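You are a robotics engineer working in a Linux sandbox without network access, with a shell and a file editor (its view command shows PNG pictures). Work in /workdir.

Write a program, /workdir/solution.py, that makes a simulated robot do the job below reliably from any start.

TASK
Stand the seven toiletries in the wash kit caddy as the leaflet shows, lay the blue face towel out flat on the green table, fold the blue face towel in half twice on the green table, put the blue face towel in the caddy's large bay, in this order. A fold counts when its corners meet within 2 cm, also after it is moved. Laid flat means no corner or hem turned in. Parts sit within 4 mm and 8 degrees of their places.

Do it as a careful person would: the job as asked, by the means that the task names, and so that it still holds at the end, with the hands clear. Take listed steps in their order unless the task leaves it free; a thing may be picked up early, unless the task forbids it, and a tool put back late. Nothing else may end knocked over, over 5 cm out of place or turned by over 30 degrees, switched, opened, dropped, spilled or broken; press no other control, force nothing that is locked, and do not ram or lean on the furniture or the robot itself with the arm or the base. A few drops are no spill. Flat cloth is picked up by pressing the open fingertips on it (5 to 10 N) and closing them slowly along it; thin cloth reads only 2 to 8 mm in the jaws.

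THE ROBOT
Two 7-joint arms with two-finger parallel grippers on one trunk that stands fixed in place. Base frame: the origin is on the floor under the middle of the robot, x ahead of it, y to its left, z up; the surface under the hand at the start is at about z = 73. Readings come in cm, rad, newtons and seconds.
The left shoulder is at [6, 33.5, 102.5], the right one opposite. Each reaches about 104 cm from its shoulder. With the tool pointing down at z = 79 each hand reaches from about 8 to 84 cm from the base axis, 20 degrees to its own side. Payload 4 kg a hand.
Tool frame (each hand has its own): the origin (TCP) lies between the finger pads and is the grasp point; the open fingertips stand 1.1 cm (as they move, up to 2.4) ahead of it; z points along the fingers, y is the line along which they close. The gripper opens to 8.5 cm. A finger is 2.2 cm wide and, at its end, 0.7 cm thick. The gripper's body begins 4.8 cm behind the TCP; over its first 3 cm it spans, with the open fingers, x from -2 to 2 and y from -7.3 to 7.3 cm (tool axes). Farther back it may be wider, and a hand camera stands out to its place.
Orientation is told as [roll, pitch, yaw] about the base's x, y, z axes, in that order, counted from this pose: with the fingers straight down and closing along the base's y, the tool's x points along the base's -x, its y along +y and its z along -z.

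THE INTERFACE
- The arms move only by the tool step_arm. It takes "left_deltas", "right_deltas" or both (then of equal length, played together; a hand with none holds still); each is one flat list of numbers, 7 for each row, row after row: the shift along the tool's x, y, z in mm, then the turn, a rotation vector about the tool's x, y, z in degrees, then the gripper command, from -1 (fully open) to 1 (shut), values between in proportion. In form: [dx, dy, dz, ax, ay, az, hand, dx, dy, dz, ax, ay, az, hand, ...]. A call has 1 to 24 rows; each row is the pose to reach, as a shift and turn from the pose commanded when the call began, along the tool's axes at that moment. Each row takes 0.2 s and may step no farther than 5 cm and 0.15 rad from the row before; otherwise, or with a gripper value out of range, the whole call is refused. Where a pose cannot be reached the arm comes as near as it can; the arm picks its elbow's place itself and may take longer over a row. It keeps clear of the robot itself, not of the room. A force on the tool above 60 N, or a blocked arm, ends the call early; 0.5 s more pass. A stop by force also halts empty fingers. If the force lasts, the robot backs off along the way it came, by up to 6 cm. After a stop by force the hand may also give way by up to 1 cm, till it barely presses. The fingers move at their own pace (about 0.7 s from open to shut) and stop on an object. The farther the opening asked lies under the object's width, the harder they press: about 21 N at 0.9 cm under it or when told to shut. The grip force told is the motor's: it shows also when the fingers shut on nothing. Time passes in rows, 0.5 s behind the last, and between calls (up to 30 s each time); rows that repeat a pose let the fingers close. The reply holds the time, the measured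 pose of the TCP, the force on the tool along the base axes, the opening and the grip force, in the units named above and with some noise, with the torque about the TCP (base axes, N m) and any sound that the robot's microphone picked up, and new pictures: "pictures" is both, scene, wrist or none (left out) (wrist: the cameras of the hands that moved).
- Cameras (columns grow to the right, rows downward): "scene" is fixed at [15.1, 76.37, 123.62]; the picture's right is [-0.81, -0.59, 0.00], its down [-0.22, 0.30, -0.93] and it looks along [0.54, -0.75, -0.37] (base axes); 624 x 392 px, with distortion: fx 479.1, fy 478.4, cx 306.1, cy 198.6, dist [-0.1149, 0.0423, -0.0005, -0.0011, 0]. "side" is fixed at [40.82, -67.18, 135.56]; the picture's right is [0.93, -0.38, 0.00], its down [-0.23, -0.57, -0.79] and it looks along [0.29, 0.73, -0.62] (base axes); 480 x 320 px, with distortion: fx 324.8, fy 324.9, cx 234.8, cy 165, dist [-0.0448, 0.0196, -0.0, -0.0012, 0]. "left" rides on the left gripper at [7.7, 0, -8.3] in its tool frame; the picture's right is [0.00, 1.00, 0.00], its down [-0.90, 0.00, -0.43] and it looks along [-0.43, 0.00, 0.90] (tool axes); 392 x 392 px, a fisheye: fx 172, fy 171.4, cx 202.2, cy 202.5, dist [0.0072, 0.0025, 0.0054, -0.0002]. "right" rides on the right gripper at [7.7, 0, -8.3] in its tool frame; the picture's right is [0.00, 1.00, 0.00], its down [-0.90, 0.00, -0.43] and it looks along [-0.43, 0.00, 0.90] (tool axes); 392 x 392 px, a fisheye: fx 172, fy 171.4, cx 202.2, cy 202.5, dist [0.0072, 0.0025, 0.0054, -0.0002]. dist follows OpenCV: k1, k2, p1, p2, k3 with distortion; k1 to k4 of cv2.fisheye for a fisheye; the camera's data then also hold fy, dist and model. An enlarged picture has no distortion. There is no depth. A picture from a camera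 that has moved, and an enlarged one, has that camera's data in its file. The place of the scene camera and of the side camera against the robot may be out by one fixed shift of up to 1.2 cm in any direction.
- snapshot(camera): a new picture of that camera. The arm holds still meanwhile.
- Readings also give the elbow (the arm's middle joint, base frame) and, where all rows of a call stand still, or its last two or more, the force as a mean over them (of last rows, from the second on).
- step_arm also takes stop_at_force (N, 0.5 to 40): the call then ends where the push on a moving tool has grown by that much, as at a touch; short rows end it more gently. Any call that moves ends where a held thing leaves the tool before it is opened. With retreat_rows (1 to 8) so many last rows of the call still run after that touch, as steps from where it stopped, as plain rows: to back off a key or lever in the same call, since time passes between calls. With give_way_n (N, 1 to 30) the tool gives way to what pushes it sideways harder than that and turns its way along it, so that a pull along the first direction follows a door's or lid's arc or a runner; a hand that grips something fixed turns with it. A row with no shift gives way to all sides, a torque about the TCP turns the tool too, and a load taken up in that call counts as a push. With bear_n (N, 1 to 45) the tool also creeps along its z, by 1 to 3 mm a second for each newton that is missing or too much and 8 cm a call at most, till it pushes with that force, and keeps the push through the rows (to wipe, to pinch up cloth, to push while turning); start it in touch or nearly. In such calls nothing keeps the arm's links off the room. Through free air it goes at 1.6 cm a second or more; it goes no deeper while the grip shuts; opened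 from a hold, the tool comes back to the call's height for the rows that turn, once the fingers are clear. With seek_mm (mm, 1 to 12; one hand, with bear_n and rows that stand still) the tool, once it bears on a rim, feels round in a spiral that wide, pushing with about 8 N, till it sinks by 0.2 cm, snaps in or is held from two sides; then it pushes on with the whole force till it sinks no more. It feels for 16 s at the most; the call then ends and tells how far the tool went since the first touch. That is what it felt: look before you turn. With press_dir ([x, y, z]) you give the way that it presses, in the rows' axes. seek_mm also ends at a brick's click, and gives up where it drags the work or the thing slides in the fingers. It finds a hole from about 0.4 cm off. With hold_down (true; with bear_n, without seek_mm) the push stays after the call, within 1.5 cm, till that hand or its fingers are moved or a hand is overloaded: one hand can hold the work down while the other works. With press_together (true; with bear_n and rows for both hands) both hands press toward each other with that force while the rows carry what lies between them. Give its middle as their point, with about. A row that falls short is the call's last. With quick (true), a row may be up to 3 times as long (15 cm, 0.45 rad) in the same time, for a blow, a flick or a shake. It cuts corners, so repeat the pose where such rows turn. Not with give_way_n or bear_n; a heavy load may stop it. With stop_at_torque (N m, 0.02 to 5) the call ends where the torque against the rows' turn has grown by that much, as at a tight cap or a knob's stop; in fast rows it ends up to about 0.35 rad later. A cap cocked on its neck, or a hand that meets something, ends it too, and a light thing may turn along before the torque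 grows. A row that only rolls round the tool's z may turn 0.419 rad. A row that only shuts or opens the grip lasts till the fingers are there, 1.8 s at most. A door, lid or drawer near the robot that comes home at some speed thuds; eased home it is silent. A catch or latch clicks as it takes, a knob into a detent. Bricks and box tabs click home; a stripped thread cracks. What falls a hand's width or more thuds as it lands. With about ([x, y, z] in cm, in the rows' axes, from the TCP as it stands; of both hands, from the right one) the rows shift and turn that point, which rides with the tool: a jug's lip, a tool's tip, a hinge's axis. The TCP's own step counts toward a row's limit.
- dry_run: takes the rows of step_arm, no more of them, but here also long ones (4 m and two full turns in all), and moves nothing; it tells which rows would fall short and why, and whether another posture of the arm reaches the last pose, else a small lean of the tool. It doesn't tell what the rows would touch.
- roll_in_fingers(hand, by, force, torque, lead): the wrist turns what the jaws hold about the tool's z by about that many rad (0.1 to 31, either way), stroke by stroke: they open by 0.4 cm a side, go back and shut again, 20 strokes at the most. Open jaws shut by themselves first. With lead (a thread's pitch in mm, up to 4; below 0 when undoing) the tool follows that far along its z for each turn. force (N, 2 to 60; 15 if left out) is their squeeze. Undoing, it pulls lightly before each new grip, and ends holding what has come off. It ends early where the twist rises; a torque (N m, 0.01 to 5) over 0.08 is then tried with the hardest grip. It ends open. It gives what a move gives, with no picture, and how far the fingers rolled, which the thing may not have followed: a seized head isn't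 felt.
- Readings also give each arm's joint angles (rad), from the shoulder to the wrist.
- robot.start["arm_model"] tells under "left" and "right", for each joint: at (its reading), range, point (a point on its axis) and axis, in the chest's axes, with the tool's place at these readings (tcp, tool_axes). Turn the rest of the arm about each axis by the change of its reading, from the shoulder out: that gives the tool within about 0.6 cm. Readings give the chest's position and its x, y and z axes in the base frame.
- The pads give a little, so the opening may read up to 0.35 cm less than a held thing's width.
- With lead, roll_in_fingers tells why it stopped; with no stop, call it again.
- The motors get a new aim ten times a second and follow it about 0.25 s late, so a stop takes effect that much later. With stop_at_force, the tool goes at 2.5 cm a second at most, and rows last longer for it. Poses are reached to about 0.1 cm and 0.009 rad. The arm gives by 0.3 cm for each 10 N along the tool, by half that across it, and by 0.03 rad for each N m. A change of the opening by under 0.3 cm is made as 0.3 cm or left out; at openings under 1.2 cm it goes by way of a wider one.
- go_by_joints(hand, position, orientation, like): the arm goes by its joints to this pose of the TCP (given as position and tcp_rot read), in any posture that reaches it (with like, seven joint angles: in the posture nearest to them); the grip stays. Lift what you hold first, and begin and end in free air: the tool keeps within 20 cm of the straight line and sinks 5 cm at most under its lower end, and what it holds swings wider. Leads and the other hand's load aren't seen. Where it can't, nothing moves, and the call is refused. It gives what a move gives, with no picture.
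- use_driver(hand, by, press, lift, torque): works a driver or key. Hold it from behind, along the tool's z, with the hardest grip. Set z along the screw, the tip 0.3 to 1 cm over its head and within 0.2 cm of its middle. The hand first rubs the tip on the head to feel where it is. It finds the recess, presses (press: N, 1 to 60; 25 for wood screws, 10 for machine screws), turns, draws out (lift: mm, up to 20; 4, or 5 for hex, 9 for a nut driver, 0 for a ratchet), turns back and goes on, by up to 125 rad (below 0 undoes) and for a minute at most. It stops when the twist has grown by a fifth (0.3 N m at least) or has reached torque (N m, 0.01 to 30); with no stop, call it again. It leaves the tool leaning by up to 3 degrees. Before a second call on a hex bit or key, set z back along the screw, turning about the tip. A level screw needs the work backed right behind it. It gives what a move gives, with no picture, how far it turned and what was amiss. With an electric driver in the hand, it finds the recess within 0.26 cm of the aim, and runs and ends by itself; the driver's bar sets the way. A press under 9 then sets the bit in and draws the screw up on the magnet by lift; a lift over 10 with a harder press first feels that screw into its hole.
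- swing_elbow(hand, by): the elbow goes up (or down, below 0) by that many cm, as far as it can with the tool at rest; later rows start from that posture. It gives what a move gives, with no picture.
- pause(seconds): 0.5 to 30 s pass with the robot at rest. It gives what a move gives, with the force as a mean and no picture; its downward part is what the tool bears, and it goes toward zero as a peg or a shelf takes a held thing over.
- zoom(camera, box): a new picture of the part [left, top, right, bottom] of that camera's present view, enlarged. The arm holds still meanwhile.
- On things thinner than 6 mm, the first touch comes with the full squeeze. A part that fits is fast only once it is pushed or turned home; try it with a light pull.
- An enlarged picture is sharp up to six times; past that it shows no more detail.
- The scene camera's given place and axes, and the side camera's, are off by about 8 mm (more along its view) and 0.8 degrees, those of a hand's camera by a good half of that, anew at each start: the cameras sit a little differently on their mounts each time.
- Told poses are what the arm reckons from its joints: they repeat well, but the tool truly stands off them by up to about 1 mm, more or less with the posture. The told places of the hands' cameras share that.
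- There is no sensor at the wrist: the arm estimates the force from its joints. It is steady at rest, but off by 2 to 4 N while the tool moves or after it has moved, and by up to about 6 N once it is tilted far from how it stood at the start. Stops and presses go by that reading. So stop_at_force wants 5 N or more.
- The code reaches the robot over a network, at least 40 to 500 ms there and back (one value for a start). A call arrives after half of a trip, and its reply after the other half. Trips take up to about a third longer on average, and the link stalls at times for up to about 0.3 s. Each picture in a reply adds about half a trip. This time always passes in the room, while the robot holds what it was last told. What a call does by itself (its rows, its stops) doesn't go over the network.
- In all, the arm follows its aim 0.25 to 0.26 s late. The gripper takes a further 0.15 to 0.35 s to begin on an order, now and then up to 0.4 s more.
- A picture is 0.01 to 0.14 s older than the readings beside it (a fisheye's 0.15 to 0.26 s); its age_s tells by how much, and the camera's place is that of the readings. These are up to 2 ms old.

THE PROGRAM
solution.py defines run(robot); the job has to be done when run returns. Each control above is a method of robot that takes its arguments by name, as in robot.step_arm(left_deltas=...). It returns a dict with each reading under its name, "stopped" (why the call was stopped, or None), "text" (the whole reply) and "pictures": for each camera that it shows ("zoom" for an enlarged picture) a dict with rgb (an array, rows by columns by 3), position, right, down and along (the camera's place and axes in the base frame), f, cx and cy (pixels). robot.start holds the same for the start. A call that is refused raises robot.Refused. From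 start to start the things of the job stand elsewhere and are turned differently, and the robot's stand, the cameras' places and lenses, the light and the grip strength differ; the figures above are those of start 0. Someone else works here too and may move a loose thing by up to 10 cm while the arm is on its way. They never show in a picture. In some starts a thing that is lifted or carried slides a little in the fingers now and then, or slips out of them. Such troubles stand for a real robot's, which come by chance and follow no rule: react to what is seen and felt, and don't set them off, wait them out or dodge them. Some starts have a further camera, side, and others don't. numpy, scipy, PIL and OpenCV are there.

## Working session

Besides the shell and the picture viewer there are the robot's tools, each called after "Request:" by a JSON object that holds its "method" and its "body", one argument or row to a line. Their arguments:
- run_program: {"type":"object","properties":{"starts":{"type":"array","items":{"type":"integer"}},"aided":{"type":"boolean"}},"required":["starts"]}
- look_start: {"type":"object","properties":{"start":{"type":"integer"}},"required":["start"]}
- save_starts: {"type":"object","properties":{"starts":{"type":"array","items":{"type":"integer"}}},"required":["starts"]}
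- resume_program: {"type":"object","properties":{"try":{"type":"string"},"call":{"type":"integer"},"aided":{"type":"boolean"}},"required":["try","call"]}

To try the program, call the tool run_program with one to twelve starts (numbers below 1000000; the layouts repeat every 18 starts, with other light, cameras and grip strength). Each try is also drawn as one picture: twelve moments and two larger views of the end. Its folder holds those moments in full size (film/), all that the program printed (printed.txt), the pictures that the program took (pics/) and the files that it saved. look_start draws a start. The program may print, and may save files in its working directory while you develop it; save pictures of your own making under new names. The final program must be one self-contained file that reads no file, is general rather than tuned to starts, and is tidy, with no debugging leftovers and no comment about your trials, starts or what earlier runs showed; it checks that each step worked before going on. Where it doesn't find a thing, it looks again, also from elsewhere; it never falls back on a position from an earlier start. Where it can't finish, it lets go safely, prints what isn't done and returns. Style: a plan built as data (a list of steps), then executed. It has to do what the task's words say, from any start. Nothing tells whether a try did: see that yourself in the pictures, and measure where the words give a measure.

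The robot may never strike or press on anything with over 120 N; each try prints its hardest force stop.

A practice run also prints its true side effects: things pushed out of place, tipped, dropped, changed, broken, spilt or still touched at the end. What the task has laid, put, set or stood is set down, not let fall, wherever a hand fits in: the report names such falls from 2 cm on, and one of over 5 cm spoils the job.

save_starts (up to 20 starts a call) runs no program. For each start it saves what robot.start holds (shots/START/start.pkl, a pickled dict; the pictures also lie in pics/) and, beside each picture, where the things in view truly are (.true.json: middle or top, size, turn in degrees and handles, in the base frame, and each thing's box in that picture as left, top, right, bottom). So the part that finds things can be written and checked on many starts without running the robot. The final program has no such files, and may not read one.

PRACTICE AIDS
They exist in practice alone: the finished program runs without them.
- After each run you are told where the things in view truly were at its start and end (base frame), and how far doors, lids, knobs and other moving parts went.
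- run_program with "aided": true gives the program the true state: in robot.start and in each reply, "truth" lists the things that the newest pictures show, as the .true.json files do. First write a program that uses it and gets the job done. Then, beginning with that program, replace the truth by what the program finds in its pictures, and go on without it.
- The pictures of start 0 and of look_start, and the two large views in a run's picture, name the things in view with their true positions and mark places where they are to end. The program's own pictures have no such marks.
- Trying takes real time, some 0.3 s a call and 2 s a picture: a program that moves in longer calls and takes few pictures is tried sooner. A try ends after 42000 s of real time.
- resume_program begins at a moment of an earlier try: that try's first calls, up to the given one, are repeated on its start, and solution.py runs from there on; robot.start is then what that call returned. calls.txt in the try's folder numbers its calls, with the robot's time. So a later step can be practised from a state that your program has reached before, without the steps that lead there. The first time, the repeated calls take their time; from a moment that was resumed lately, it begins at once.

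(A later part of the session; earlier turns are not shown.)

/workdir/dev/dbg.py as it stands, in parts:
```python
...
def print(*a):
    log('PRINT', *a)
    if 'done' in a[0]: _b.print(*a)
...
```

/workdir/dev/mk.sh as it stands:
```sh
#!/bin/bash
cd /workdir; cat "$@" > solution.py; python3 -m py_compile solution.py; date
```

Request:
{"method": "run_program", "body": {
  "starts": [414,415,416,417,418,419,420,421,423,425],
  "aided": true
}}

```text
start 414: the program crashed; ended at 0 s after 0 calls; force stops 0; side effects: none; picture: runs/034_start414/film.png
truly, at the start (base frame, cm): wash kit caddy middle [68.3, -17.0, 74.2], turned -90.0 degrees; shampoo bottle middle [42.0, -16.0, 77.4], turned -10.0 degrees; cologne bottle middle [73.1, -32.0, 77.4], turned 170.0 degrees; mouthwash bottle middle [41.9, -29.4, 76.9], turned -152.0 degrees; lotion bottle middle [61.0, -31.9, 77.0], turned 88.0 degrees; soap box middle [48.8, -13.9, 76.6], turned -121.0 degrees; toothpaste box middle [50.9, -31.6, 78.2], turned -32.0 degrees; talc box middle [51.5, 11.9, 76.8], turned 148.0 degrees; blue face towel middle [67.7, 12.7, 74.7], its own corners [[66.6, 15.3, 73.3], [58.6, 10.3, 76.1], [74.8, 0.6, 73.3], [75.7, 25.5, 73.6]], 44% lying open; green table top [74.7, 32.0, 73.0], turned -90.0 degrees; caddy's large bay top [73.1, -17.0, 73.4], turned -90.0 degrees; price block middle [46.2, 30.0, 75.0], turned -90.0 degrees; green plug middle [45.2, -42.1, 73.6], turned 0.0 degrees; orange plug middle [49.6, -42.2, 73.5], turned 0.0 degrees; red plug middle [54.2, -42.2, 73.5], turned 0.0 degrees
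truly, at the end (base frame, cm): wash kit caddy middle [68.3, -17.0, 74.2], turned -90.0 degrees; shampoo bottle middle [42.0, -16.0, 77.4], turned -10.0 degrees; cologne bottle middle [73.1, -32.0, 77.4], turned 170.0 degrees; mouthwash bottle middle [41.9, -29.4, 76.9], turned -152.0 degrees; lotion bottle middle [61.0, -31.9, 77.0], turned 88.0 degrees; soap box middle [48.8, -13.9, 76.6], turned -121.0 degrees; toothpaste box middle [50.9, -31.6, 78.2], turned -32.0 degrees; talc box middle [51.5, 11.9, 76.8], turned 148.0 degrees; blue face towel middle [67.7, 12.7, 74.7], its own corners [[66.6, 15.3, 73.3], [58.6, 10.3, 76.1], [74.8, 0.6, 73.3], [75.7, 25.5, 73.6]], 44% lying open; green table top [74.7, 32.0, 73.0], turned -90.0 degrees; caddy's large bay top [73.1, -17.0, 73.4], turned -90.0 degrees; price block middle [46.2, 30.0, 75.0], turned -90.0 degrees; green plug middle [45.2, -42.1, 73.6], turned 0.0 degrees; orange plug middle [49.6, -42.2, 73.5], turned 0.0 degrees; red plug middle [54.2, -42.2, 73.5], turned 0.0 degrees
Traceback (most recent call last):
  File "solution.py", line 2279, in <module>
    _WHO=['lotion bottle','lotion bottle','lotion bottle','soap box','lotion bottle','toothpaste box','lotion bottle','cologne bottle','lotion bottle','talc box','mouthwash bottle','lotion bottle'][_K%12]
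                                                                                                                                                                                                      ^^
NameError: name '_K' is not defined

start 415: the program crashed; ended at 0 s after 0 calls; force stops 0; side effects: none; picture: runs/034_start415/film.png
truly, at the start (base frame, cm): wash kit caddy middle [58.5, -25.0, 74.2], turned -88.0 degrees; shampoo bottle middle [43.1, -8.9, 77.4], turned 22.0 degrees; cologne bottle middle [40.9, -37.6, 77.4], turned -180.0 degrees; mouthwash bottle middle [32.7, -29.9, 76.9], turned 74.0 degrees; lotion bottle middle [62.6, -39.0, 77.0], turned -101.0 degrees; soap box middle [36.2, -21.7, 76.6], turned 105.0 degrees; toothpaste box middle [39.1, -33.3, 78.2], turned 0.0 degrees; talc box middle [36.3, -10.1, 76.8], turned 173.0 degrees; blue face towel middle [56.9, 11.9, 74.8], its own corners [[56.1, 13.5, 73.3], [47.5, 7.4, 75.3], [64.4, 0.3, 73.3], [64.8, 24.4, 73.5]], 41% lying open; green table top [64.7, 27.0, 73.0], turned -90.0 degrees; caddy's large bay top [63.3, -24.8, 73.4], turned -88.0 degrees; price block middle [36.2, 25.0, 75.0], turned -90.0 degrees; red plug middle [44.2, -47.2, 73.5], turned 0.0 degrees; orange plug middle [39.6, -47.2, 73.5], turned 0.0 degrees; green plug middle [35.2, -47.1, 73.6], turned 0.0 degrees; blue plug middle [48.7, -58.6, 73.6], turned 0.0 degrees
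truly, at the end (base frame, cm): wash kit caddy middle [58.5, -25.0, 74.2], turned -88.0 degrees; shampoo bottle middle [43.1, -8.9, 77.4], turned 22.0 degrees; cologne bottle middle [40.9, -37.6, 77.4], turned -180.0 degrees; mouthwash bottle middle [32.7, -29.9, 76.9], turned 74.0 degrees; lotion bottle middle [62.6, -39.0, 77.0], turned -101.0 degrees; soap box middle [36.2, -21.7, 76.6], turned 105.0 degrees; toothpaste box middle [39.1, -33.3, 78.2], turned 0.0 degrees; talc box middle [36.3, -10.1, 76.8], turned 173.0 degrees; blue face towel middle [56.9, 11.9, 74.8], its own corners [[56.1, 13.5, 73.3], [47.5, 7.4, 75.3], [64.4, 0.3, 73.3], [64.8, 24.4, 73.5]], 41% lying open; green table top [64.7, 27.0, 73.0], turned -90.0 degrees; caddy's large bay top [63.3, -24.8, 73.4], turned -88.0 degrees; price block middle [36.2, 25.0, 75.0], turned -90.0 degrees; red plug middle [44.2, -47.2, 73.5], turned 0.0 degrees; orange plug middle [39.6, -47.2, 73.5], turned 0.0 degrees; green plug middle [35.2, -47.1, 73.6], turned 0.0 degrees; blue plug middle [48.7, -58.6, 73.6], turned 0.0 degrees
Traceback (most recent call last):
  File "solution.py", line 2279, in <module>
    _WHO=['lotion bottle','lotion bottle','lotion bottle','soap box','lotion bottle','toothpaste box','lotion bottle','cologne bottle','lotion bottle','talc box','mouthwash bottle','lotion bottle'][_K%12]
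                                                                                                                                                                                                      ^^
NameError: name '_K' is not defined

start 416: the program crashed; ended at 0 s after 0 calls; force stops 0; side effects: none; picture: runs/034_start416/film.png
truly, at the start (base frame, cm): wash kit caddy middle [57.4, -16.0, 74.2], turned -89.0 degrees; shampoo bottle middle [40.8, -1.1, 77.4], turned 1.0 degrees; cologne bottle middle [39.0, -16.7, 77.4], turned 36.0 degrees; mouthwash bottle middle [64.3, -30.3, 76.9], turned -156.0 degrees; lotion bottle middle [37.6, -29.9, 77.0], turned -138.0 degrees; soap box middle [37.1, -9.7, 76.6], turned -42.0 degrees; toothpaste box middle [41.5, 5.9, 78.2], turned -48.0 degrees; talc box middle [37.5, -23.3, 76.8], turned 70.0 degrees; blue face towel middle [53.6, 15.2, 74.7], its own corners [[52.5, 16.9, 73.3], [43.3, 11.5, 75.1], [60.1, 2.4, 73.3], [63.2, 27.4, 73.5]], 44% lying open; green table top [64.7, 32.0, 73.0], turned -90.0 degrees; caddy's large bay top [62.2, -15.9, 73.4], turned -89.0 degrees; price block middle [36.2, 30.0, 75.0], turned -90.0 degrees; wash kit leaflet middle [84.8, -13.8, 86.3], turned -89.0 degrees; red plug middle [44.2, -42.2, 73.5], turned 0.0 degrees; orange plug middle [39.6, -42.2, 73.5], turned 0.0 degrees; yellow t-shirt middle [51.9, 53.0, 75.2], its own corners (two of the hem, then the upper outer ends) [[46.9, 50.7, 73.3], [52.3, 53.6, 73.2], [55.1, 46.8, 73.1], [47.5, 64.5, 73.1]], the middle of its top edge [56.4, 56.5, 73.2], 22% lying open
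truly, at the end (base frame, cm): wash kit caddy middle [57.4, -16.0, 74.2], turned -89.0 degrees; shampoo bottle middle [40.8, -1.1, 77.4], turned 1.0 degrees; cologne bottle middle [39.0, -16.7, 77.4], turned 36.0 degrees; mouthwash bottle middle [64.3, -30.3, 76.9], turned -156.0 degrees; lotion bottle middle [37.6, -29.9, 77.0], turned -138.0 degrees; soap box middle [37.1, -9.7, 76.6], turned -42.0 degrees; toothpaste box middle [41.5, 5.9, 78.2], turned -48.0 degrees; talc box middle [37.5, -23.3, 76.8], turned 70.0 degrees; blue face towel middle [53.6, 15.2, 74.7], its own corners [[52.5, 16.9, 73.3], [43.3, 11.5, 75.1], [60.1, 2.4, 73.3], [63.2, 27.4, 73.5]], 44% lying open; green table top [64.7, 32.0, 73.0], turned -90.0 degrees; caddy's large bay top [62.2, -15.9, 73.4], turned -89.0 degrees; price block middle [36.2, 30.0, 75.0], turned -90.0 degrees; wash kit leaflet middle [84.8, -13.8, 86.3], turned -89.0 degrees; red plug middle [44.2, -42.2, 73.5], turned 0.0 degrees; orange plug middle [39.6, -42.2, 73.5], turned 0.0 degrees; yellow t-shirt middle [51.9, 53.0, 75.2], its own corners (two of the hem, then the upper outer ends) [[46.9, 50.7, 73.3], [52.3, 53.6, 73.2], [55.1, 46.8, 73.1], [47.5, 64.5, 73.1]], the middle of its top edge [56.4, 56.5, 73.2], 22% lying open
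Traceback (most recent call last):
  File "solution.py", line 2279, in <module>
    _WHO=['lotion bottle','lotion bottle','lotion bottle','soap box','lotion bottle','toothpaste box','lotion bottle','cologne bottle','lotion bottle','talc box','mouthwash bottle','lotion bottle'][_K%12]
                                                                                                                                                                                                      ^^
NameError: name '_K' is not defined

start 417: the program crashed; ended at 0 s after 0 calls; force stops 0; side effects: none; picture: runs/034_start417/film.png
truly, at the start (base frame, cm): wash kit caddy middle [58.4, -29.1, 74.2], turned -93.0 degrees; shampoo bottle middle [68.4, -43.4, 77.4], turned -44.0 degrees; cologne bottle middle [44.8, -13.1, 77.4], turned 26.0 degrees; mouthwash bottle middle [38.1, -22.8, 76.9], turned -10.0 degrees; lotion bottle middle [32.4, -44.2, 77.0], turned -16.0 degrees; soap box middle [33.1, -13.0, 76.6], turned 93.0 degrees; toothpaste box middle [34.6, -36.3, 78.2], turned -118.0 degrees; talc box middle [40.7, 2.2, 76.8], turned -25.0 degrees; blue face towel middle [59.9, 7.0, 74.7], its own corners [[59.0, 8.7, 73.3], [49.3, 3.5, 74.7], [66.5, -6.6, 73.3], [70.2, 18.6, 73.5]], 46% lying open; green table top [64.7, 22.0, 73.0], turned -90.0 degrees; caddy's large bay top [63.2, -29.4, 73.4], turned -93.0 degrees; price block middle [36.2, 20.0, 75.0], turned -90.0 degrees; red plug middle [44.2, -52.2, 73.5], turned 0.0 degrees; orange plug middle [39.6, -52.2, 73.5], turned 0.0 degrees; wash kit leaflet middle [86.8, -20.3, 86.3], turned -94.0 degrees; green plug middle [35.2, -52.1, 73.6], turned 0.0 degrees
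truly, at the end (base frame, cm): wash kit caddy middle [58.4, -29.1, 74.2], turned -93.0 degrees; shampoo bottle middle [68.4, -43.4, 77.4], turned -44.0 degrees; cologne bottle middle [44.8, -13.1, 77.4], turned 26.0 degrees; mouthwash bottle middle [38.1, -22.8, 76.9], turned -10.0 degrees; lotion bottle middle [32.4, -44.2, 77.0], turned -16.0 degrees; soap box middle [33.1, -13.0, 76.6], turned 93.0 degrees; toothpaste box middle [34.6, -36.3, 78.2], turned -118.0 degrees; talc box middle [40.7, 2.2, 76.8], turned -25.0 degrees; blue face towel middle [59.9, 7.0, 74.7], its own corners [[59.0, 8.7, 73.3], [49.3, 3.5, 74.7], [66.5, -6.6, 73.3], [70.2, 18.6, 73.5]], 46% lying open; green table top [64.7, 22.0, 73.0], turned -90.0 degrees; caddy's large bay top [63.2, -29.4, 73.4], turned -93.0 degrees; price block middle [36.2, 20.0, 75.0], turned -90.0 degrees; red plug middle [44.2, -52.2, 73.5], turned 0.0 degrees; orange plug middle [39.6, -52.2, 73.5], turned 0.0 degrees; wash kit leaflet middle [86.8, -20.3, 86.3], turned -94.0 degrees; green plug middle [35.2, -52.1, 73.6], turned 0.0 degrees
Traceback (most recent call last):
  File "solution.py", line 2279, in <module>
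    _WHO=['lotion bottle','lotion bottle','lotion bottle','soap box','lotion bottle','toothpaste box','lotion bottle','cologne bottle','lotion bottle','talc box','mouthwash bottle','lotion bottle'][_K%12]
                                                                                                                                                                                                      ^^
NameError: name '_K' is not defined

start 418: the program crashed; ended at 0 s after 0 calls; force stops 0; side effects: none; picture: runs/034_start418/film.png
truly, at the start (base frame, cm): wash kit caddy middle [63.4, -25.8, 74.2], turned -93.0 degrees; shampoo bottle middle [44.3, -26.0, 77.4], turned 79.0 degrees; cologne bottle middle [38.0, -29.1, 77.4], turned -10.0 degrees; mouthwash bottle middle [73.7, -42.8, 76.9], turned 171.0 degrees; lotion bottle middle [50.5, -39.9, 77.0], turned -23.0 degrees; soap box middle [41.3, -14.3, 76.6], turned -92.0 degrees; toothpaste box middle [41.9, -38.9, 78.2], turned -3.0 degrees; talc box middle [46.0, 1.6, 76.8], turned -122.0 degrees; blue face towel middle [59.4, 6.2, 74.7], its own corners [[58.2, 8.5, 73.3], [49.3, 1.5, 76.8], [62.3, -6.4, 73.3], [70.0, 17.3, 73.5]], 43% lying open; green table top [69.7, 22.0, 73.0], turned -90.0 degrees; caddy's large bay top [68.2, -26.1, 73.4], turned -93.0 degrees; price block middle [41.2, 20.0, 75.0], turned -90.0 degrees; red plug middle [49.2, -52.2, 73.5], turned 0.0 degrees; orange plug middle [44.6, -52.2, 73.5], turned 0.0 degrees; green plug middle [40.2, -52.1, 73.6], turned 0.0 degrees; yellow t-shirt middle [56.9, 43.0, 75.2], its own corners (two of the hem, then the upper outer ends) [[51.9, 40.6, 73.3], [57.3, 43.6, 73.2], [60.1, 36.8, 73.1], [52.5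, 54.5, 73.1]], the middle of its top edge [61.4, 46.5, 73.2], 22% lying open
truly, at the end (base frame, cm): wash kit caddy middle [63.4, -25.8, 74.2], turned -93.0 degrees; shampoo bottle middle [44.3, -26.0, 77.4], turned 79.0 degrees; cologne bottle middle [38.0, -29.1, 77.4], turned -10.0 degrees; mouthwash bottle middle [73.7, -42.8, 76.9], turned 171.0 degrees; lotion bottle middle [50.5, -39.9, 77.0], turned -23.0 degrees; soap box middle [41.3, -14.3, 76.6], turned -92.0 degrees; toothpaste box middle [41.9, -38.9, 78.2], turned -3.0 degrees; talc box middle [46.0, 1.6, 76.8], turned -122.0 degrees; blue face towel middle [59.4, 6.2, 74.7], its own corners [[58.2, 8.5, 73.3], [49.3, 1.5, 76.8], [62.3, -6.4, 73.3], [70.0, 17.3, 73.5]], 43% lying open; green table top [69.7, 22.0, 73.0], turned -90.0 degrees; caddy's large bay top [68.2, -26.1, 73.4], turned -93.0 degrees; price block middle [41.2, 20.0, 75.0], turned -90.0 degrees; red plug middle [49.2, -52.2, 73.5], turned 0.0 degrees; orange plug middle [44.6, -52.2, 73.5], turned 0.0 degrees; green plug middle [40.2, -52.1, 73.6], turned 0.0 degrees; yellow t-shirt middle [56.9, 43.0, 75.2], its own corners (two of the hem, then the upper outer ends) [[51.9, 40.6, 73.3], [57.3, 43.6, 73.2], [60.1, 36.8, 73.1], [52.5, 54.5, 73.1]], the middle of its top edge [61.4, 46.5, 73.2], 22% lying open
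Traceback (most recent call last):
  File "solution.py", line 2279, in <module>
    _WHO=['lotion bottle','lotion bottle','lotion bottle','soap box','lotion bottle','toothpaste box','lotion bottle','cologne bottle','lotion bottle','talc box','mouthwash bottle','lotion bottle'][_K%12]
                                                                                                                                                                                                      ^^
NameError: name '_K' is not defined

start 419: the program crashed; ended at 0 s after 0 calls; force stops 0; side effects: none; picture: runs/034_start419/film.png
truly, at the start (base frame, cm): wash kit caddy middle [58.3, -27.0, 74.2], turned -90.0 degrees; shampoo bottle middle [36.6, -33.6, 77.4], turned -1.0 degrees; cologne bottle middle [44.3, -41.9, 77.4], turned 39.0 degrees; mouthwash bottle middle [67.0, -42.8, 76.9], turned 49.0 degrees; lotion bottle middle [37.2, -41.5, 77.0], turned -69.0 degrees; soap box middle [35.0, -5.3, 76.6], turned 148.0 degrees; toothpaste box middle [36.0, -16.1, 78.2], turned -170.0 degrees; talc box middle [50.7, -42.9, 76.8], turned 161.0 degrees; blue face towel middle [52.0, 4.5, 74.8], its own corners [[51.5, 6.2, 73.3], [43.2, 0.3, 75.7], [60.4, -6.6, 73.3], [57.8, 18.4, 73.5]], 43% lying open; green table top [64.7, 22.0, 73.0], turned -90.0 degrees; caddy's large bay top [63.1, -27.0, 73.4], turned -90.0 degrees; price block middle [36.2, 20.0, 75.0], turned -90.0 degrees; red plug middle [44.2, -52.2, 73.5], turned 0.0 degrees; orange plug middle [39.6, -52.2, 73.5], turned 0.0 degrees; green plug middle [35.2, -52.1, 73.6], turned 0.0 degrees; blue plug middle [48.7, -63.6, 73.6], turned 0.0 degrees
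truly, at the end (base frame, cm): wash kit caddy middle [58.3, -27.0, 74.2], turned -90.0 degrees; shampoo bottle middle [36.6, -33.6, 77.4], turned -1.0 degrees; cologne bottle middle [44.3, -41.9, 77.4], turned 39.0 degrees; mouthwash bottle middle [67.0, -42.8, 76.9], turned 49.0 degrees; lotion bottle middle [37.2, -41.5, 77.0], turned -69.0 degrees; soap box middle [35.0, -5.3, 76.6], turned 148.0 degrees; toothpaste box middle [36.0, -16.1, 78.2], turned -170.0 degrees; talc box middle [50.7, -42.9, 76.8], turned 161.0 degrees; blue face towel middle [52.0, 4.5, 74.8], its own corners [[51.5, 6.2, 73.3], [43.2, 0.3, 75.7], [60.4, -6.6, 73.3], [57.8, 18.4, 73.5]], 43% lying open; green table top [64.7, 22.0, 73.0], turned -90.0 degrees; caddy's large bay top [63.1, -27.0, 73.4], turned -90.0 degrees; price block middle [36.2, 20.0, 75.0], turned -90.0 degrees; red plug middle [44.2, -52.2, 73.5], turned 0.0 degrees; orange plug middle [39.6, -52.2, 73.5], turned 0.0 degrees; green plug middle [35.2, -52.1, 73.6], turned 0.0 degrees; blue plug middle [48.7, -63.6, 73.6], turned 0.0 degrees
Traceback (most recent call last):
  File "solution.py", line 2279, in <module>
    _WHO=['lotion bottle','lotion bottle','lotion bottle','soap box','lotion bottle','toothpaste box','lotion bottle','cologne bottle','lotion bottle','talc box','mouthwash bottle','lotion bottle'][_K%12]
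                                                                                                                                                                                                      ^^
NameError: name '_K' is not defined

start 420: the program crashed; ended at 0 s after 0 calls; force stops 0; side effects: none; picture: runs/034_start420/film.png
truly, at the start (base frame, cm): wash kit caddy middle [63.3, -32.0, 74.2], turned -90.0 degrees; shampoo bottle middle [44.3, -32.8, 77.4], turned -42.0 degrees; cologne bottle middle [39.4, -41.2, 77.4], turned 7.0 degrees; mouthwash bottle middle [71.7, -45.8, 76.9], turned 12.0 degrees; lotion bottle middle [45.2, -43.7, 77.0], turned -156.0 degrees; soap box middle [45.2, -11.3, 76.6], turned 144.0 degrees; toothpaste box middle [43.0, -17.0, 78.2], turned -163.0 degrees; talc box middle [43.0, -21.8, 76.8], turned 161.0 degrees; blue face towel middle [61.6, 0.7, 74.6], its own corners [[60.7, 2.2, 73.3], [52.3, -3.7, 75.3], [69.8, -10.9, 73.3], [69.3, 14.8, 73.5]], 45% lying open; green table top [69.7, 17.0, 73.0], turned -90.0 degrees; caddy's large bay top [68.1, -32.0, 73.4], turned -90.0 degrees; price block middle [41.2, 15.0, 75.0], turned -90.0 degrees; orange plug middle [44.6, -57.2, 73.5], turned 0.0 degrees; red plug middle [49.2, -57.2, 73.5], turned 0.0 degrees; green plug middle [40.2, -57.1, 73.6], turned 0.0 degrees; yellow t-shirt middle [56.9, 38.0, 75.2], its own corners (two of the hem, then the upper outer ends) [[51.8, 35.7, 73.3], [57.3, 38.6, 73.2], [60.1, 31.8, 73.1], [52.5, 49.5, 73.1]], the middle of its top edge [61.4, 41.5, 73.2], 22% lying open
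truly, at the end (base frame, cm): wash kit caddy middle [63.3, -32.0, 74.2], turned -90.0 degrees; shampoo bottle middle [44.3, -32.8, 77.4], turned -42.0 degrees; cologne bottle middle [39.4, -41.2, 77.4], turned 7.0 degrees; mouthwash bottle middle [71.7, -45.8, 76.9], turned 12.0 degrees; lotion bottle middle [45.2, -43.7, 77.0], turned -156.0 degrees; soap box middle [45.2, -11.3, 76.6], turned 144.0 degrees; toothpaste box middle [43.0, -17.0, 78.2], turned -163.0 degrees; talc box middle [43.0, -21.8, 76.8], turned 161.0 degrees; blue face towel middle [61.6, 0.7, 74.6], its own corners [[60.7, 2.2, 73.3], [52.3, -3.7, 75.3], [69.8, -10.9, 73.3], [69.3, 14.8, 73.5]], 45% lying open; green table top [69.7, 17.0, 73.0], turned -90.0 degrees; caddy's large bay top [68.1, -32.0, 73.4], turned -90.0 degrees; price block middle [41.2, 15.0, 75.0], turned -90.0 degrees; orange plug middle [44.6, -57.2, 73.5], turned 0.0 degrees; red plug middle [49.2, -57.2, 73.5], turned 0.0 degrees; green plug middle [40.2, -57.1, 73.6], turned 0.0 degrees; yellow t-shirt middle [56.9, 38.0, 75.2], its own corners (two of the hem, then the upper outer ends) [[51.8, 35.7, 73.3], [57.3, 38.6, 73.2], [60.1, 31.8, 73.1], [52.5, 49.5, 73.1]], the middle of its top edge [61.4, 41.5, 73.2], 22% lying open
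Traceback (most recent call last):
  File "solution.py", line 2279, in <module>
    _WHO=['lotion bottle','lotion bottle','lotion bottle','soap box','lotion bottle','toothpaste box','lotion bottle','cologne bottle','lotion bottle','talc box','mouthwash bottle','lotion bottle'][_K%12]
                                                                                                                                                                                                      ^^
NameError: name '_K' is not defined

start 421: the program crashed; ended at 0 s after 0 calls; force stops 0; side effects: none; picture: runs/034_start421/film.png
truly, at the start (base frame, cm): wash kit caddy middle [53.3, -22.0, 74.2], turned -90.0 degrees; shampoo bottle middle [49.2, -36.3, 77.4], turned -49.0 degrees; cologne bottle middle [32.7, -12.3, 77.4], turned 33.0 degrees; mouthwash bottle middle [27.9, -31.3, 76.9], turned 169.0 degrees; lotion bottle middle [35.5, -37.4, 77.0], turned -63.0 degrees; soap box middle [34.1, -29.9, 76.6], turned -82.0 degrees; toothpaste box middle [33.5, -18.9, 78.2], turned 113.0 degrees; talc box middle [33.1, 7.1, 76.8], turned 122.0 degrees; blue face towel middle [45.9, 9.2, 74.7], its own corners [[44.8, 10.5, 73.4], [36.7, 3.6, 75.1], [54.8, -1.8, 73.3], [52.9, 23.4, 73.5]], 44% lying open; green table top [59.7, 27.0, 73.0], turned -90.0 degrees; caddy's large bay top [58.1, -22.0, 73.4], turned -90.0 degrees; price block middle [31.2, 25.0, 75.0], turned -90.0 degrees; red plug middle [39.2, -47.2, 73.5], turned 0.0 degrees; orange plug middle [34.6, -47.2, 73.5], turned 0.0 degrees; blue plug middle [43.7, -58.6, 73.6], turned 0.0 degrees; green plug middle [30.2, -47.1, 73.6], turned 0.0 degrees
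truly, at the end (base frame, cm): wash kit caddy middle [53.3, -22.0, 74.2], turned -90.0 degrees; shampoo bottle middle [49.2, -36.3, 77.4], turned -49.0 degrees; cologne bottle middle [32.7, -12.3, 77.4], turned 33.0 degrees; mouthwash bottle middle [27.9, -31.3, 76.9], turned 169.0 degrees; lotion bottle middle [35.5, -37.4, 77.0], turned -63.0 degrees; soap box middle [34.1, -29.9, 76.6], turned -82.0 degrees; toothpaste box middle [33.5, -18.9, 78.2], turned 113.0 degrees; talc box middle [33.1, 7.1, 76.8], turned 122.0 degrees; blue face towel middle [45.9, 9.2, 74.7], its own corners [[44.8, 10.5, 73.4], [36.7, 3.6, 75.1], [54.8, -1.8, 73.3], [52.9, 23.4, 73.5]], 44% lying open; green table top [59.7, 27.0, 73.0], turned -90.0 degrees; caddy's large bay top [58.1, -22.0, 73.4], turned -90.0 degrees; price block middle [31.2, 25.0, 75.0], turned -90.0 degrees; red plug middle [39.2, -47.2, 73.5], turned 0.0 degrees; orange plug middle [34.6, -47.2, 73.5], turned 0.0 degrees; blue plug middle [43.7, -58.6, 73.6], turned 0.0 degrees; green plug middle [30.2, -47.1, 73.6], turned 0.0 degrees
Traceback (most recent call last):
  File "solution.py", line 2279, in <module>
    _WHO=['lotion bottle','lotion bottle','lotion bottle','soap box','lotion bottle','toothpaste box','lotion bottle','cologne bottle','lotion bottle','talc box','mouthwash bottle','lotion bottle'][_K%12]
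                                                                                                                                                                                                      ^^
NameError: name '_K' is not defined

start 423: the program crashed; ended at 0 s after 0 calls; force stops 0; side effects: none; picture: runs/034_start423/film.png
truly, at the start (base frame, cm): wash kit caddy middle [59.0, -15.4, 74.2], turned -87.0 degrees; shampoo bottle middle [37.7, -7.4, 77.4], turned 155.0 degrees; cologne bottle middle [42.7, -34.0, 77.4], turned 90.0 degrees; mouthwash bottle middle [72.5, -31.2, 76.9], turned -121.0 degrees; lotion bottle middle [30.2, -11.2, 77.0], turned -123.0 degrees; soap box middle [37.9, 8.8, 76.6], turned -172.0 degrees; toothpaste box middle [38.2, -15.5, 78.2], turned -158.0 degrees; talc box middle [36.6, -25.3, 76.8], turned 96.0 degrees; blue face towel middle [57.4, 18.4, 74.9], its own corners [[56.3, 20.0, 73.3], [48.0, 13.6, 74.6], [66.3, 7.0, 73.3], [65.1, 30.9, 73.4]], 40% lying open; green table top [64.7, 32.0, 73.0], turned -90.0 degrees; caddy's large bay top [63.8, -15.1, 73.4], turned -87.0 degrees; price block middle [36.2, 30.0, 75.0], turned -90.0 degrees; red plug middle [44.2, -42.2, 73.5], turned 0.0 degrees; orange plug middle [39.6, -42.2, 73.5], turned 0.0 degrees; green plug middle [35.2, -42.1, 73.6], turned 0.0 degrees; wash kit leaflet middle [87.1, -6.6, 86.3], turned -89.0 degrees
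truly, at the end (base frame, cm): wash kit caddy middle [59.0, -15.4, 74.2], turned -87.0 degrees; shampoo bottle middle [37.7, -7.4, 77.4], turned 155.0 degrees; cologne bottle middle [42.7, -34.0, 77.4], turned 90.0 degrees; mouthwash bottle middle [72.5, -31.2, 76.9], turned -121.0 degrees; lotion bottle middle [30.2, -11.2, 77.0], turned -123.0 degrees; soap box middle [37.9, 8.8, 76.6], turned -172.0 degrees; toothpaste box middle [38.2, -15.5, 78.2], turned -158.0 degrees; talc box middle [36.6, -25.3, 76.8], turned 96.0 degrees; blue face towel middle [57.4, 18.4, 74.9], its own corners [[56.3, 20.0, 73.3], [48.0, 13.6, 74.6], [66.3, 7.0, 73.3], [65.1, 30.9, 73.4]], 40% lying open; green table top [64.7, 32.0, 73.0], turned -90.0 degrees; caddy's large bay top [63.8, -15.1, 73.4], turned -87.0 degrees; price block middle [36.2, 30.0, 75.0], turned -90.0 degrees; red plug middle [44.2, -42.2, 73.5], turned 0.0 degrees; orange plug middle [39.6, -42.2, 73.5], turned 0.0 degrees; green plug middle [35.2, -42.1, 73.6], turned 0.0 degrees; wash kit leaflet middle [87.1, -6.6, 86.3], turned -89.0 degrees
Traceback (most recent call last):
  File "solution.py", line 2279, in <module>
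    _WHO=['lotion bottle','lotion bottle','lotion bottle','soap box','lotion bottle','toothpaste box','lotion bottle','cologne bottle','lotion bottle','talc box','mouthwash bottle','lotion bottle'][_K%12]
                                                                                                                                                                                                      ^^
NameError: name '_K' is not defined

start 425: the program crashed; ended at 0 s after 0 calls; force stops 0; side effects: none; picture: runs/034_start425/film.png
truly, at the start (base frame, cm): wash kit caddy middle [61.2, -27.8, 74.2], turned -91.0 degrees; shampoo bottle middle [41.6, -20.9, 77.4], turned -126.0 degrees; cologne bottle middle [43.1, -37.7, 77.4], turned 136.0 degrees; mouthwash bottle middle [46.6, -43.7, 76.9], turned 43.0 degrees; lotion bottle middle [64.1, -43.2, 77.0], turned -110.0 degrees; soap box middle [47.3, -13.2, 76.6], turned 159.0 degrees; toothpaste box middle [40.8, 7.6, 78.2], turned -100.0 degrees; talc box middle [40.9, -5.8, 76.8], turned 71.0 degrees; blue face towel middle [63.6, 0.5, 74.8], its own corners [[62.7, 2.5, 73.3], [53.7, -3.5, 75.1], [70.8, -11.8, 73.3], [72.8, 12.2, 73.3]], 41% lying open; green table top [69.7, 22.0, 73.0], turned -90.0 degrees; caddy's large bay top [66.0, -27.9, 73.4], turned -91.0 degrees; red plug middle [49.2, -52.2, 73.5], turned 0.0 degrees; orange plug middle [44.6, -52.2, 73.5], turned 0.0 degrees; green plug middle [40.2, -52.1, 73.6], turned 0.0 degrees; price block middle [41.2, 20.0, 75.0], turned -90.0 degrees; blue plug middle [53.7, -63.5, 73.6], turned 0.0 degrees
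truly, at the end (base frame, cm): wash kit caddy middle [61.2, -27.8, 74.2], turned -91.0 degrees; shampoo bottle middle [41.6, -20.9, 77.4], turned -126.0 degrees; cologne bottle middle [43.1, -37.7, 77.4], turned 136.0 degrees; mouthwash bottle middle [46.6, -43.7, 76.9], turned 43.0 degrees; lotion bottle middle [64.1, -43.2, 77.0], turned -110.0 degrees; soap box middle [47.3, -13.2, 76.6], turned 159.0 degrees; toothpaste box middle [40.8, 7.6, 78.2], turned -100.0 degrees; talc box middle [40.9, -5.8, 76.8], turned 71.0 degrees; blue face towel middle [63.6, 0.5, 74.8], its own corners [[62.7, 2.5, 73.3], [53.7, -3.5, 75.1], [70.8, -11.8, 73.3], [72.8, 12.2, 73.3]], 41% lying open; green table top [69.7, 22.0, 73.0], turned -90.0 degrees; caddy's large bay top [66.0, -27.9, 73.4], turned -91.0 degrees; red plug middle [49.2, -52.2, 73.5], turned 0.0 degrees; orange plug middle [44.6, -52.2, 73.5], turned 0.0 degrees; green plug middle [40.2, -52.1, 73.6], turned 0.0 degrees; price block middle [41.2, 20.0, 75.0], turned -90.0 degrees; blue plug middle [53.7, -63.5, 73.6], turned 0.0 degrees
Traceback (most recent call last):
  File "solution.py", line 2279, in <module>
    _WHO=['lotion bottle','lotion bottle','lotion bottle','soap box','lotion bottle','toothpaste box','lotion bottle','cologne bottle','lotion bottle','talc box','mouthwash bottle','lotion bottle'][_K%12]
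                                                                                                                                                                                                      ^^
NameError: name '_K' is not defined
```

```bash
cd /workdir && sed -i "s/^_WHO=\(\[.*\]\)\[_K%12\]/_WHO=\1/; s/!=_WHO /!=_WHO[_K%12] /" dev/e18.py && dev/mk.sh dev/p[1-6]_*.py dev/e18.py dev/dbg.py && mkdir -p /tmp/chk && cd /tmp/chk && python3 -c "
import runpy; g=runpy.run_path('/workdir/solution.py'); print('loads', g['run'])"; cd /workdir; python3 dev/lint.py solution.py | grep -v -i "long\|line" | head -5
```

```text
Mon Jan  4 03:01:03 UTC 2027
loads <function run at 0x7f006cd63060>
undefined self in top
```

```bash
cd /workdir && python3 dev/lint.py dev/final_032.py; cat dev/lint.py | head -20
```

```text
undefined self in top
import ast,sys,builtins,symtable,re
src=open(sys.argv[1] if len(sys.argv)>1 else '/workdir/solution.py').read()
top=symtable.symtable(src,'s','exec'); G={s.get_name() for s in top.get_symbols() if s.is_assigned() or s.is_imported() or s.is_namespace()}|set(dir(builtins))
def walk(t):
    for s in t.get_symbols():
        if s.is_global() and s.is_referenced() and s.get_name() not in G: print('undefined',s.get_name(),'in',t.get_name())
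        if t.get_type()=='function' and s.is_local() and not s.is_referenced() and not s.is_parameter() and s.get_name()!='_' and not any(s.get_name() in [x.get_name() for x in c.get_symbols()] for c in t.get_children()) and '-u' in sys.argv: print('unused local',s.get_name(),t.get_name())
    for c in t.get_children(): walk(c)
walk(top)
tree=ast.parse(src)
if '-u' in sys.argv:
    for n in ast.walk(tree):
        names=[n.name] if isinstance(n,(ast.FunctionDef,ast.ClassDef)) else []
        for name in names:
            if len(re.findall(r'\b'+name+r'\b',src))<2 and name not in('run',): print('unused',name)
    for g in G-set(dir(builtins)):
        if len(re.findall(r'\b'+g+r'\b',src))<2 and g!='run': print('unused global',g)
    for i,l in enumerate(src.split('\n')):
        if len(l)>120: print('long',i+1,len(l))
```

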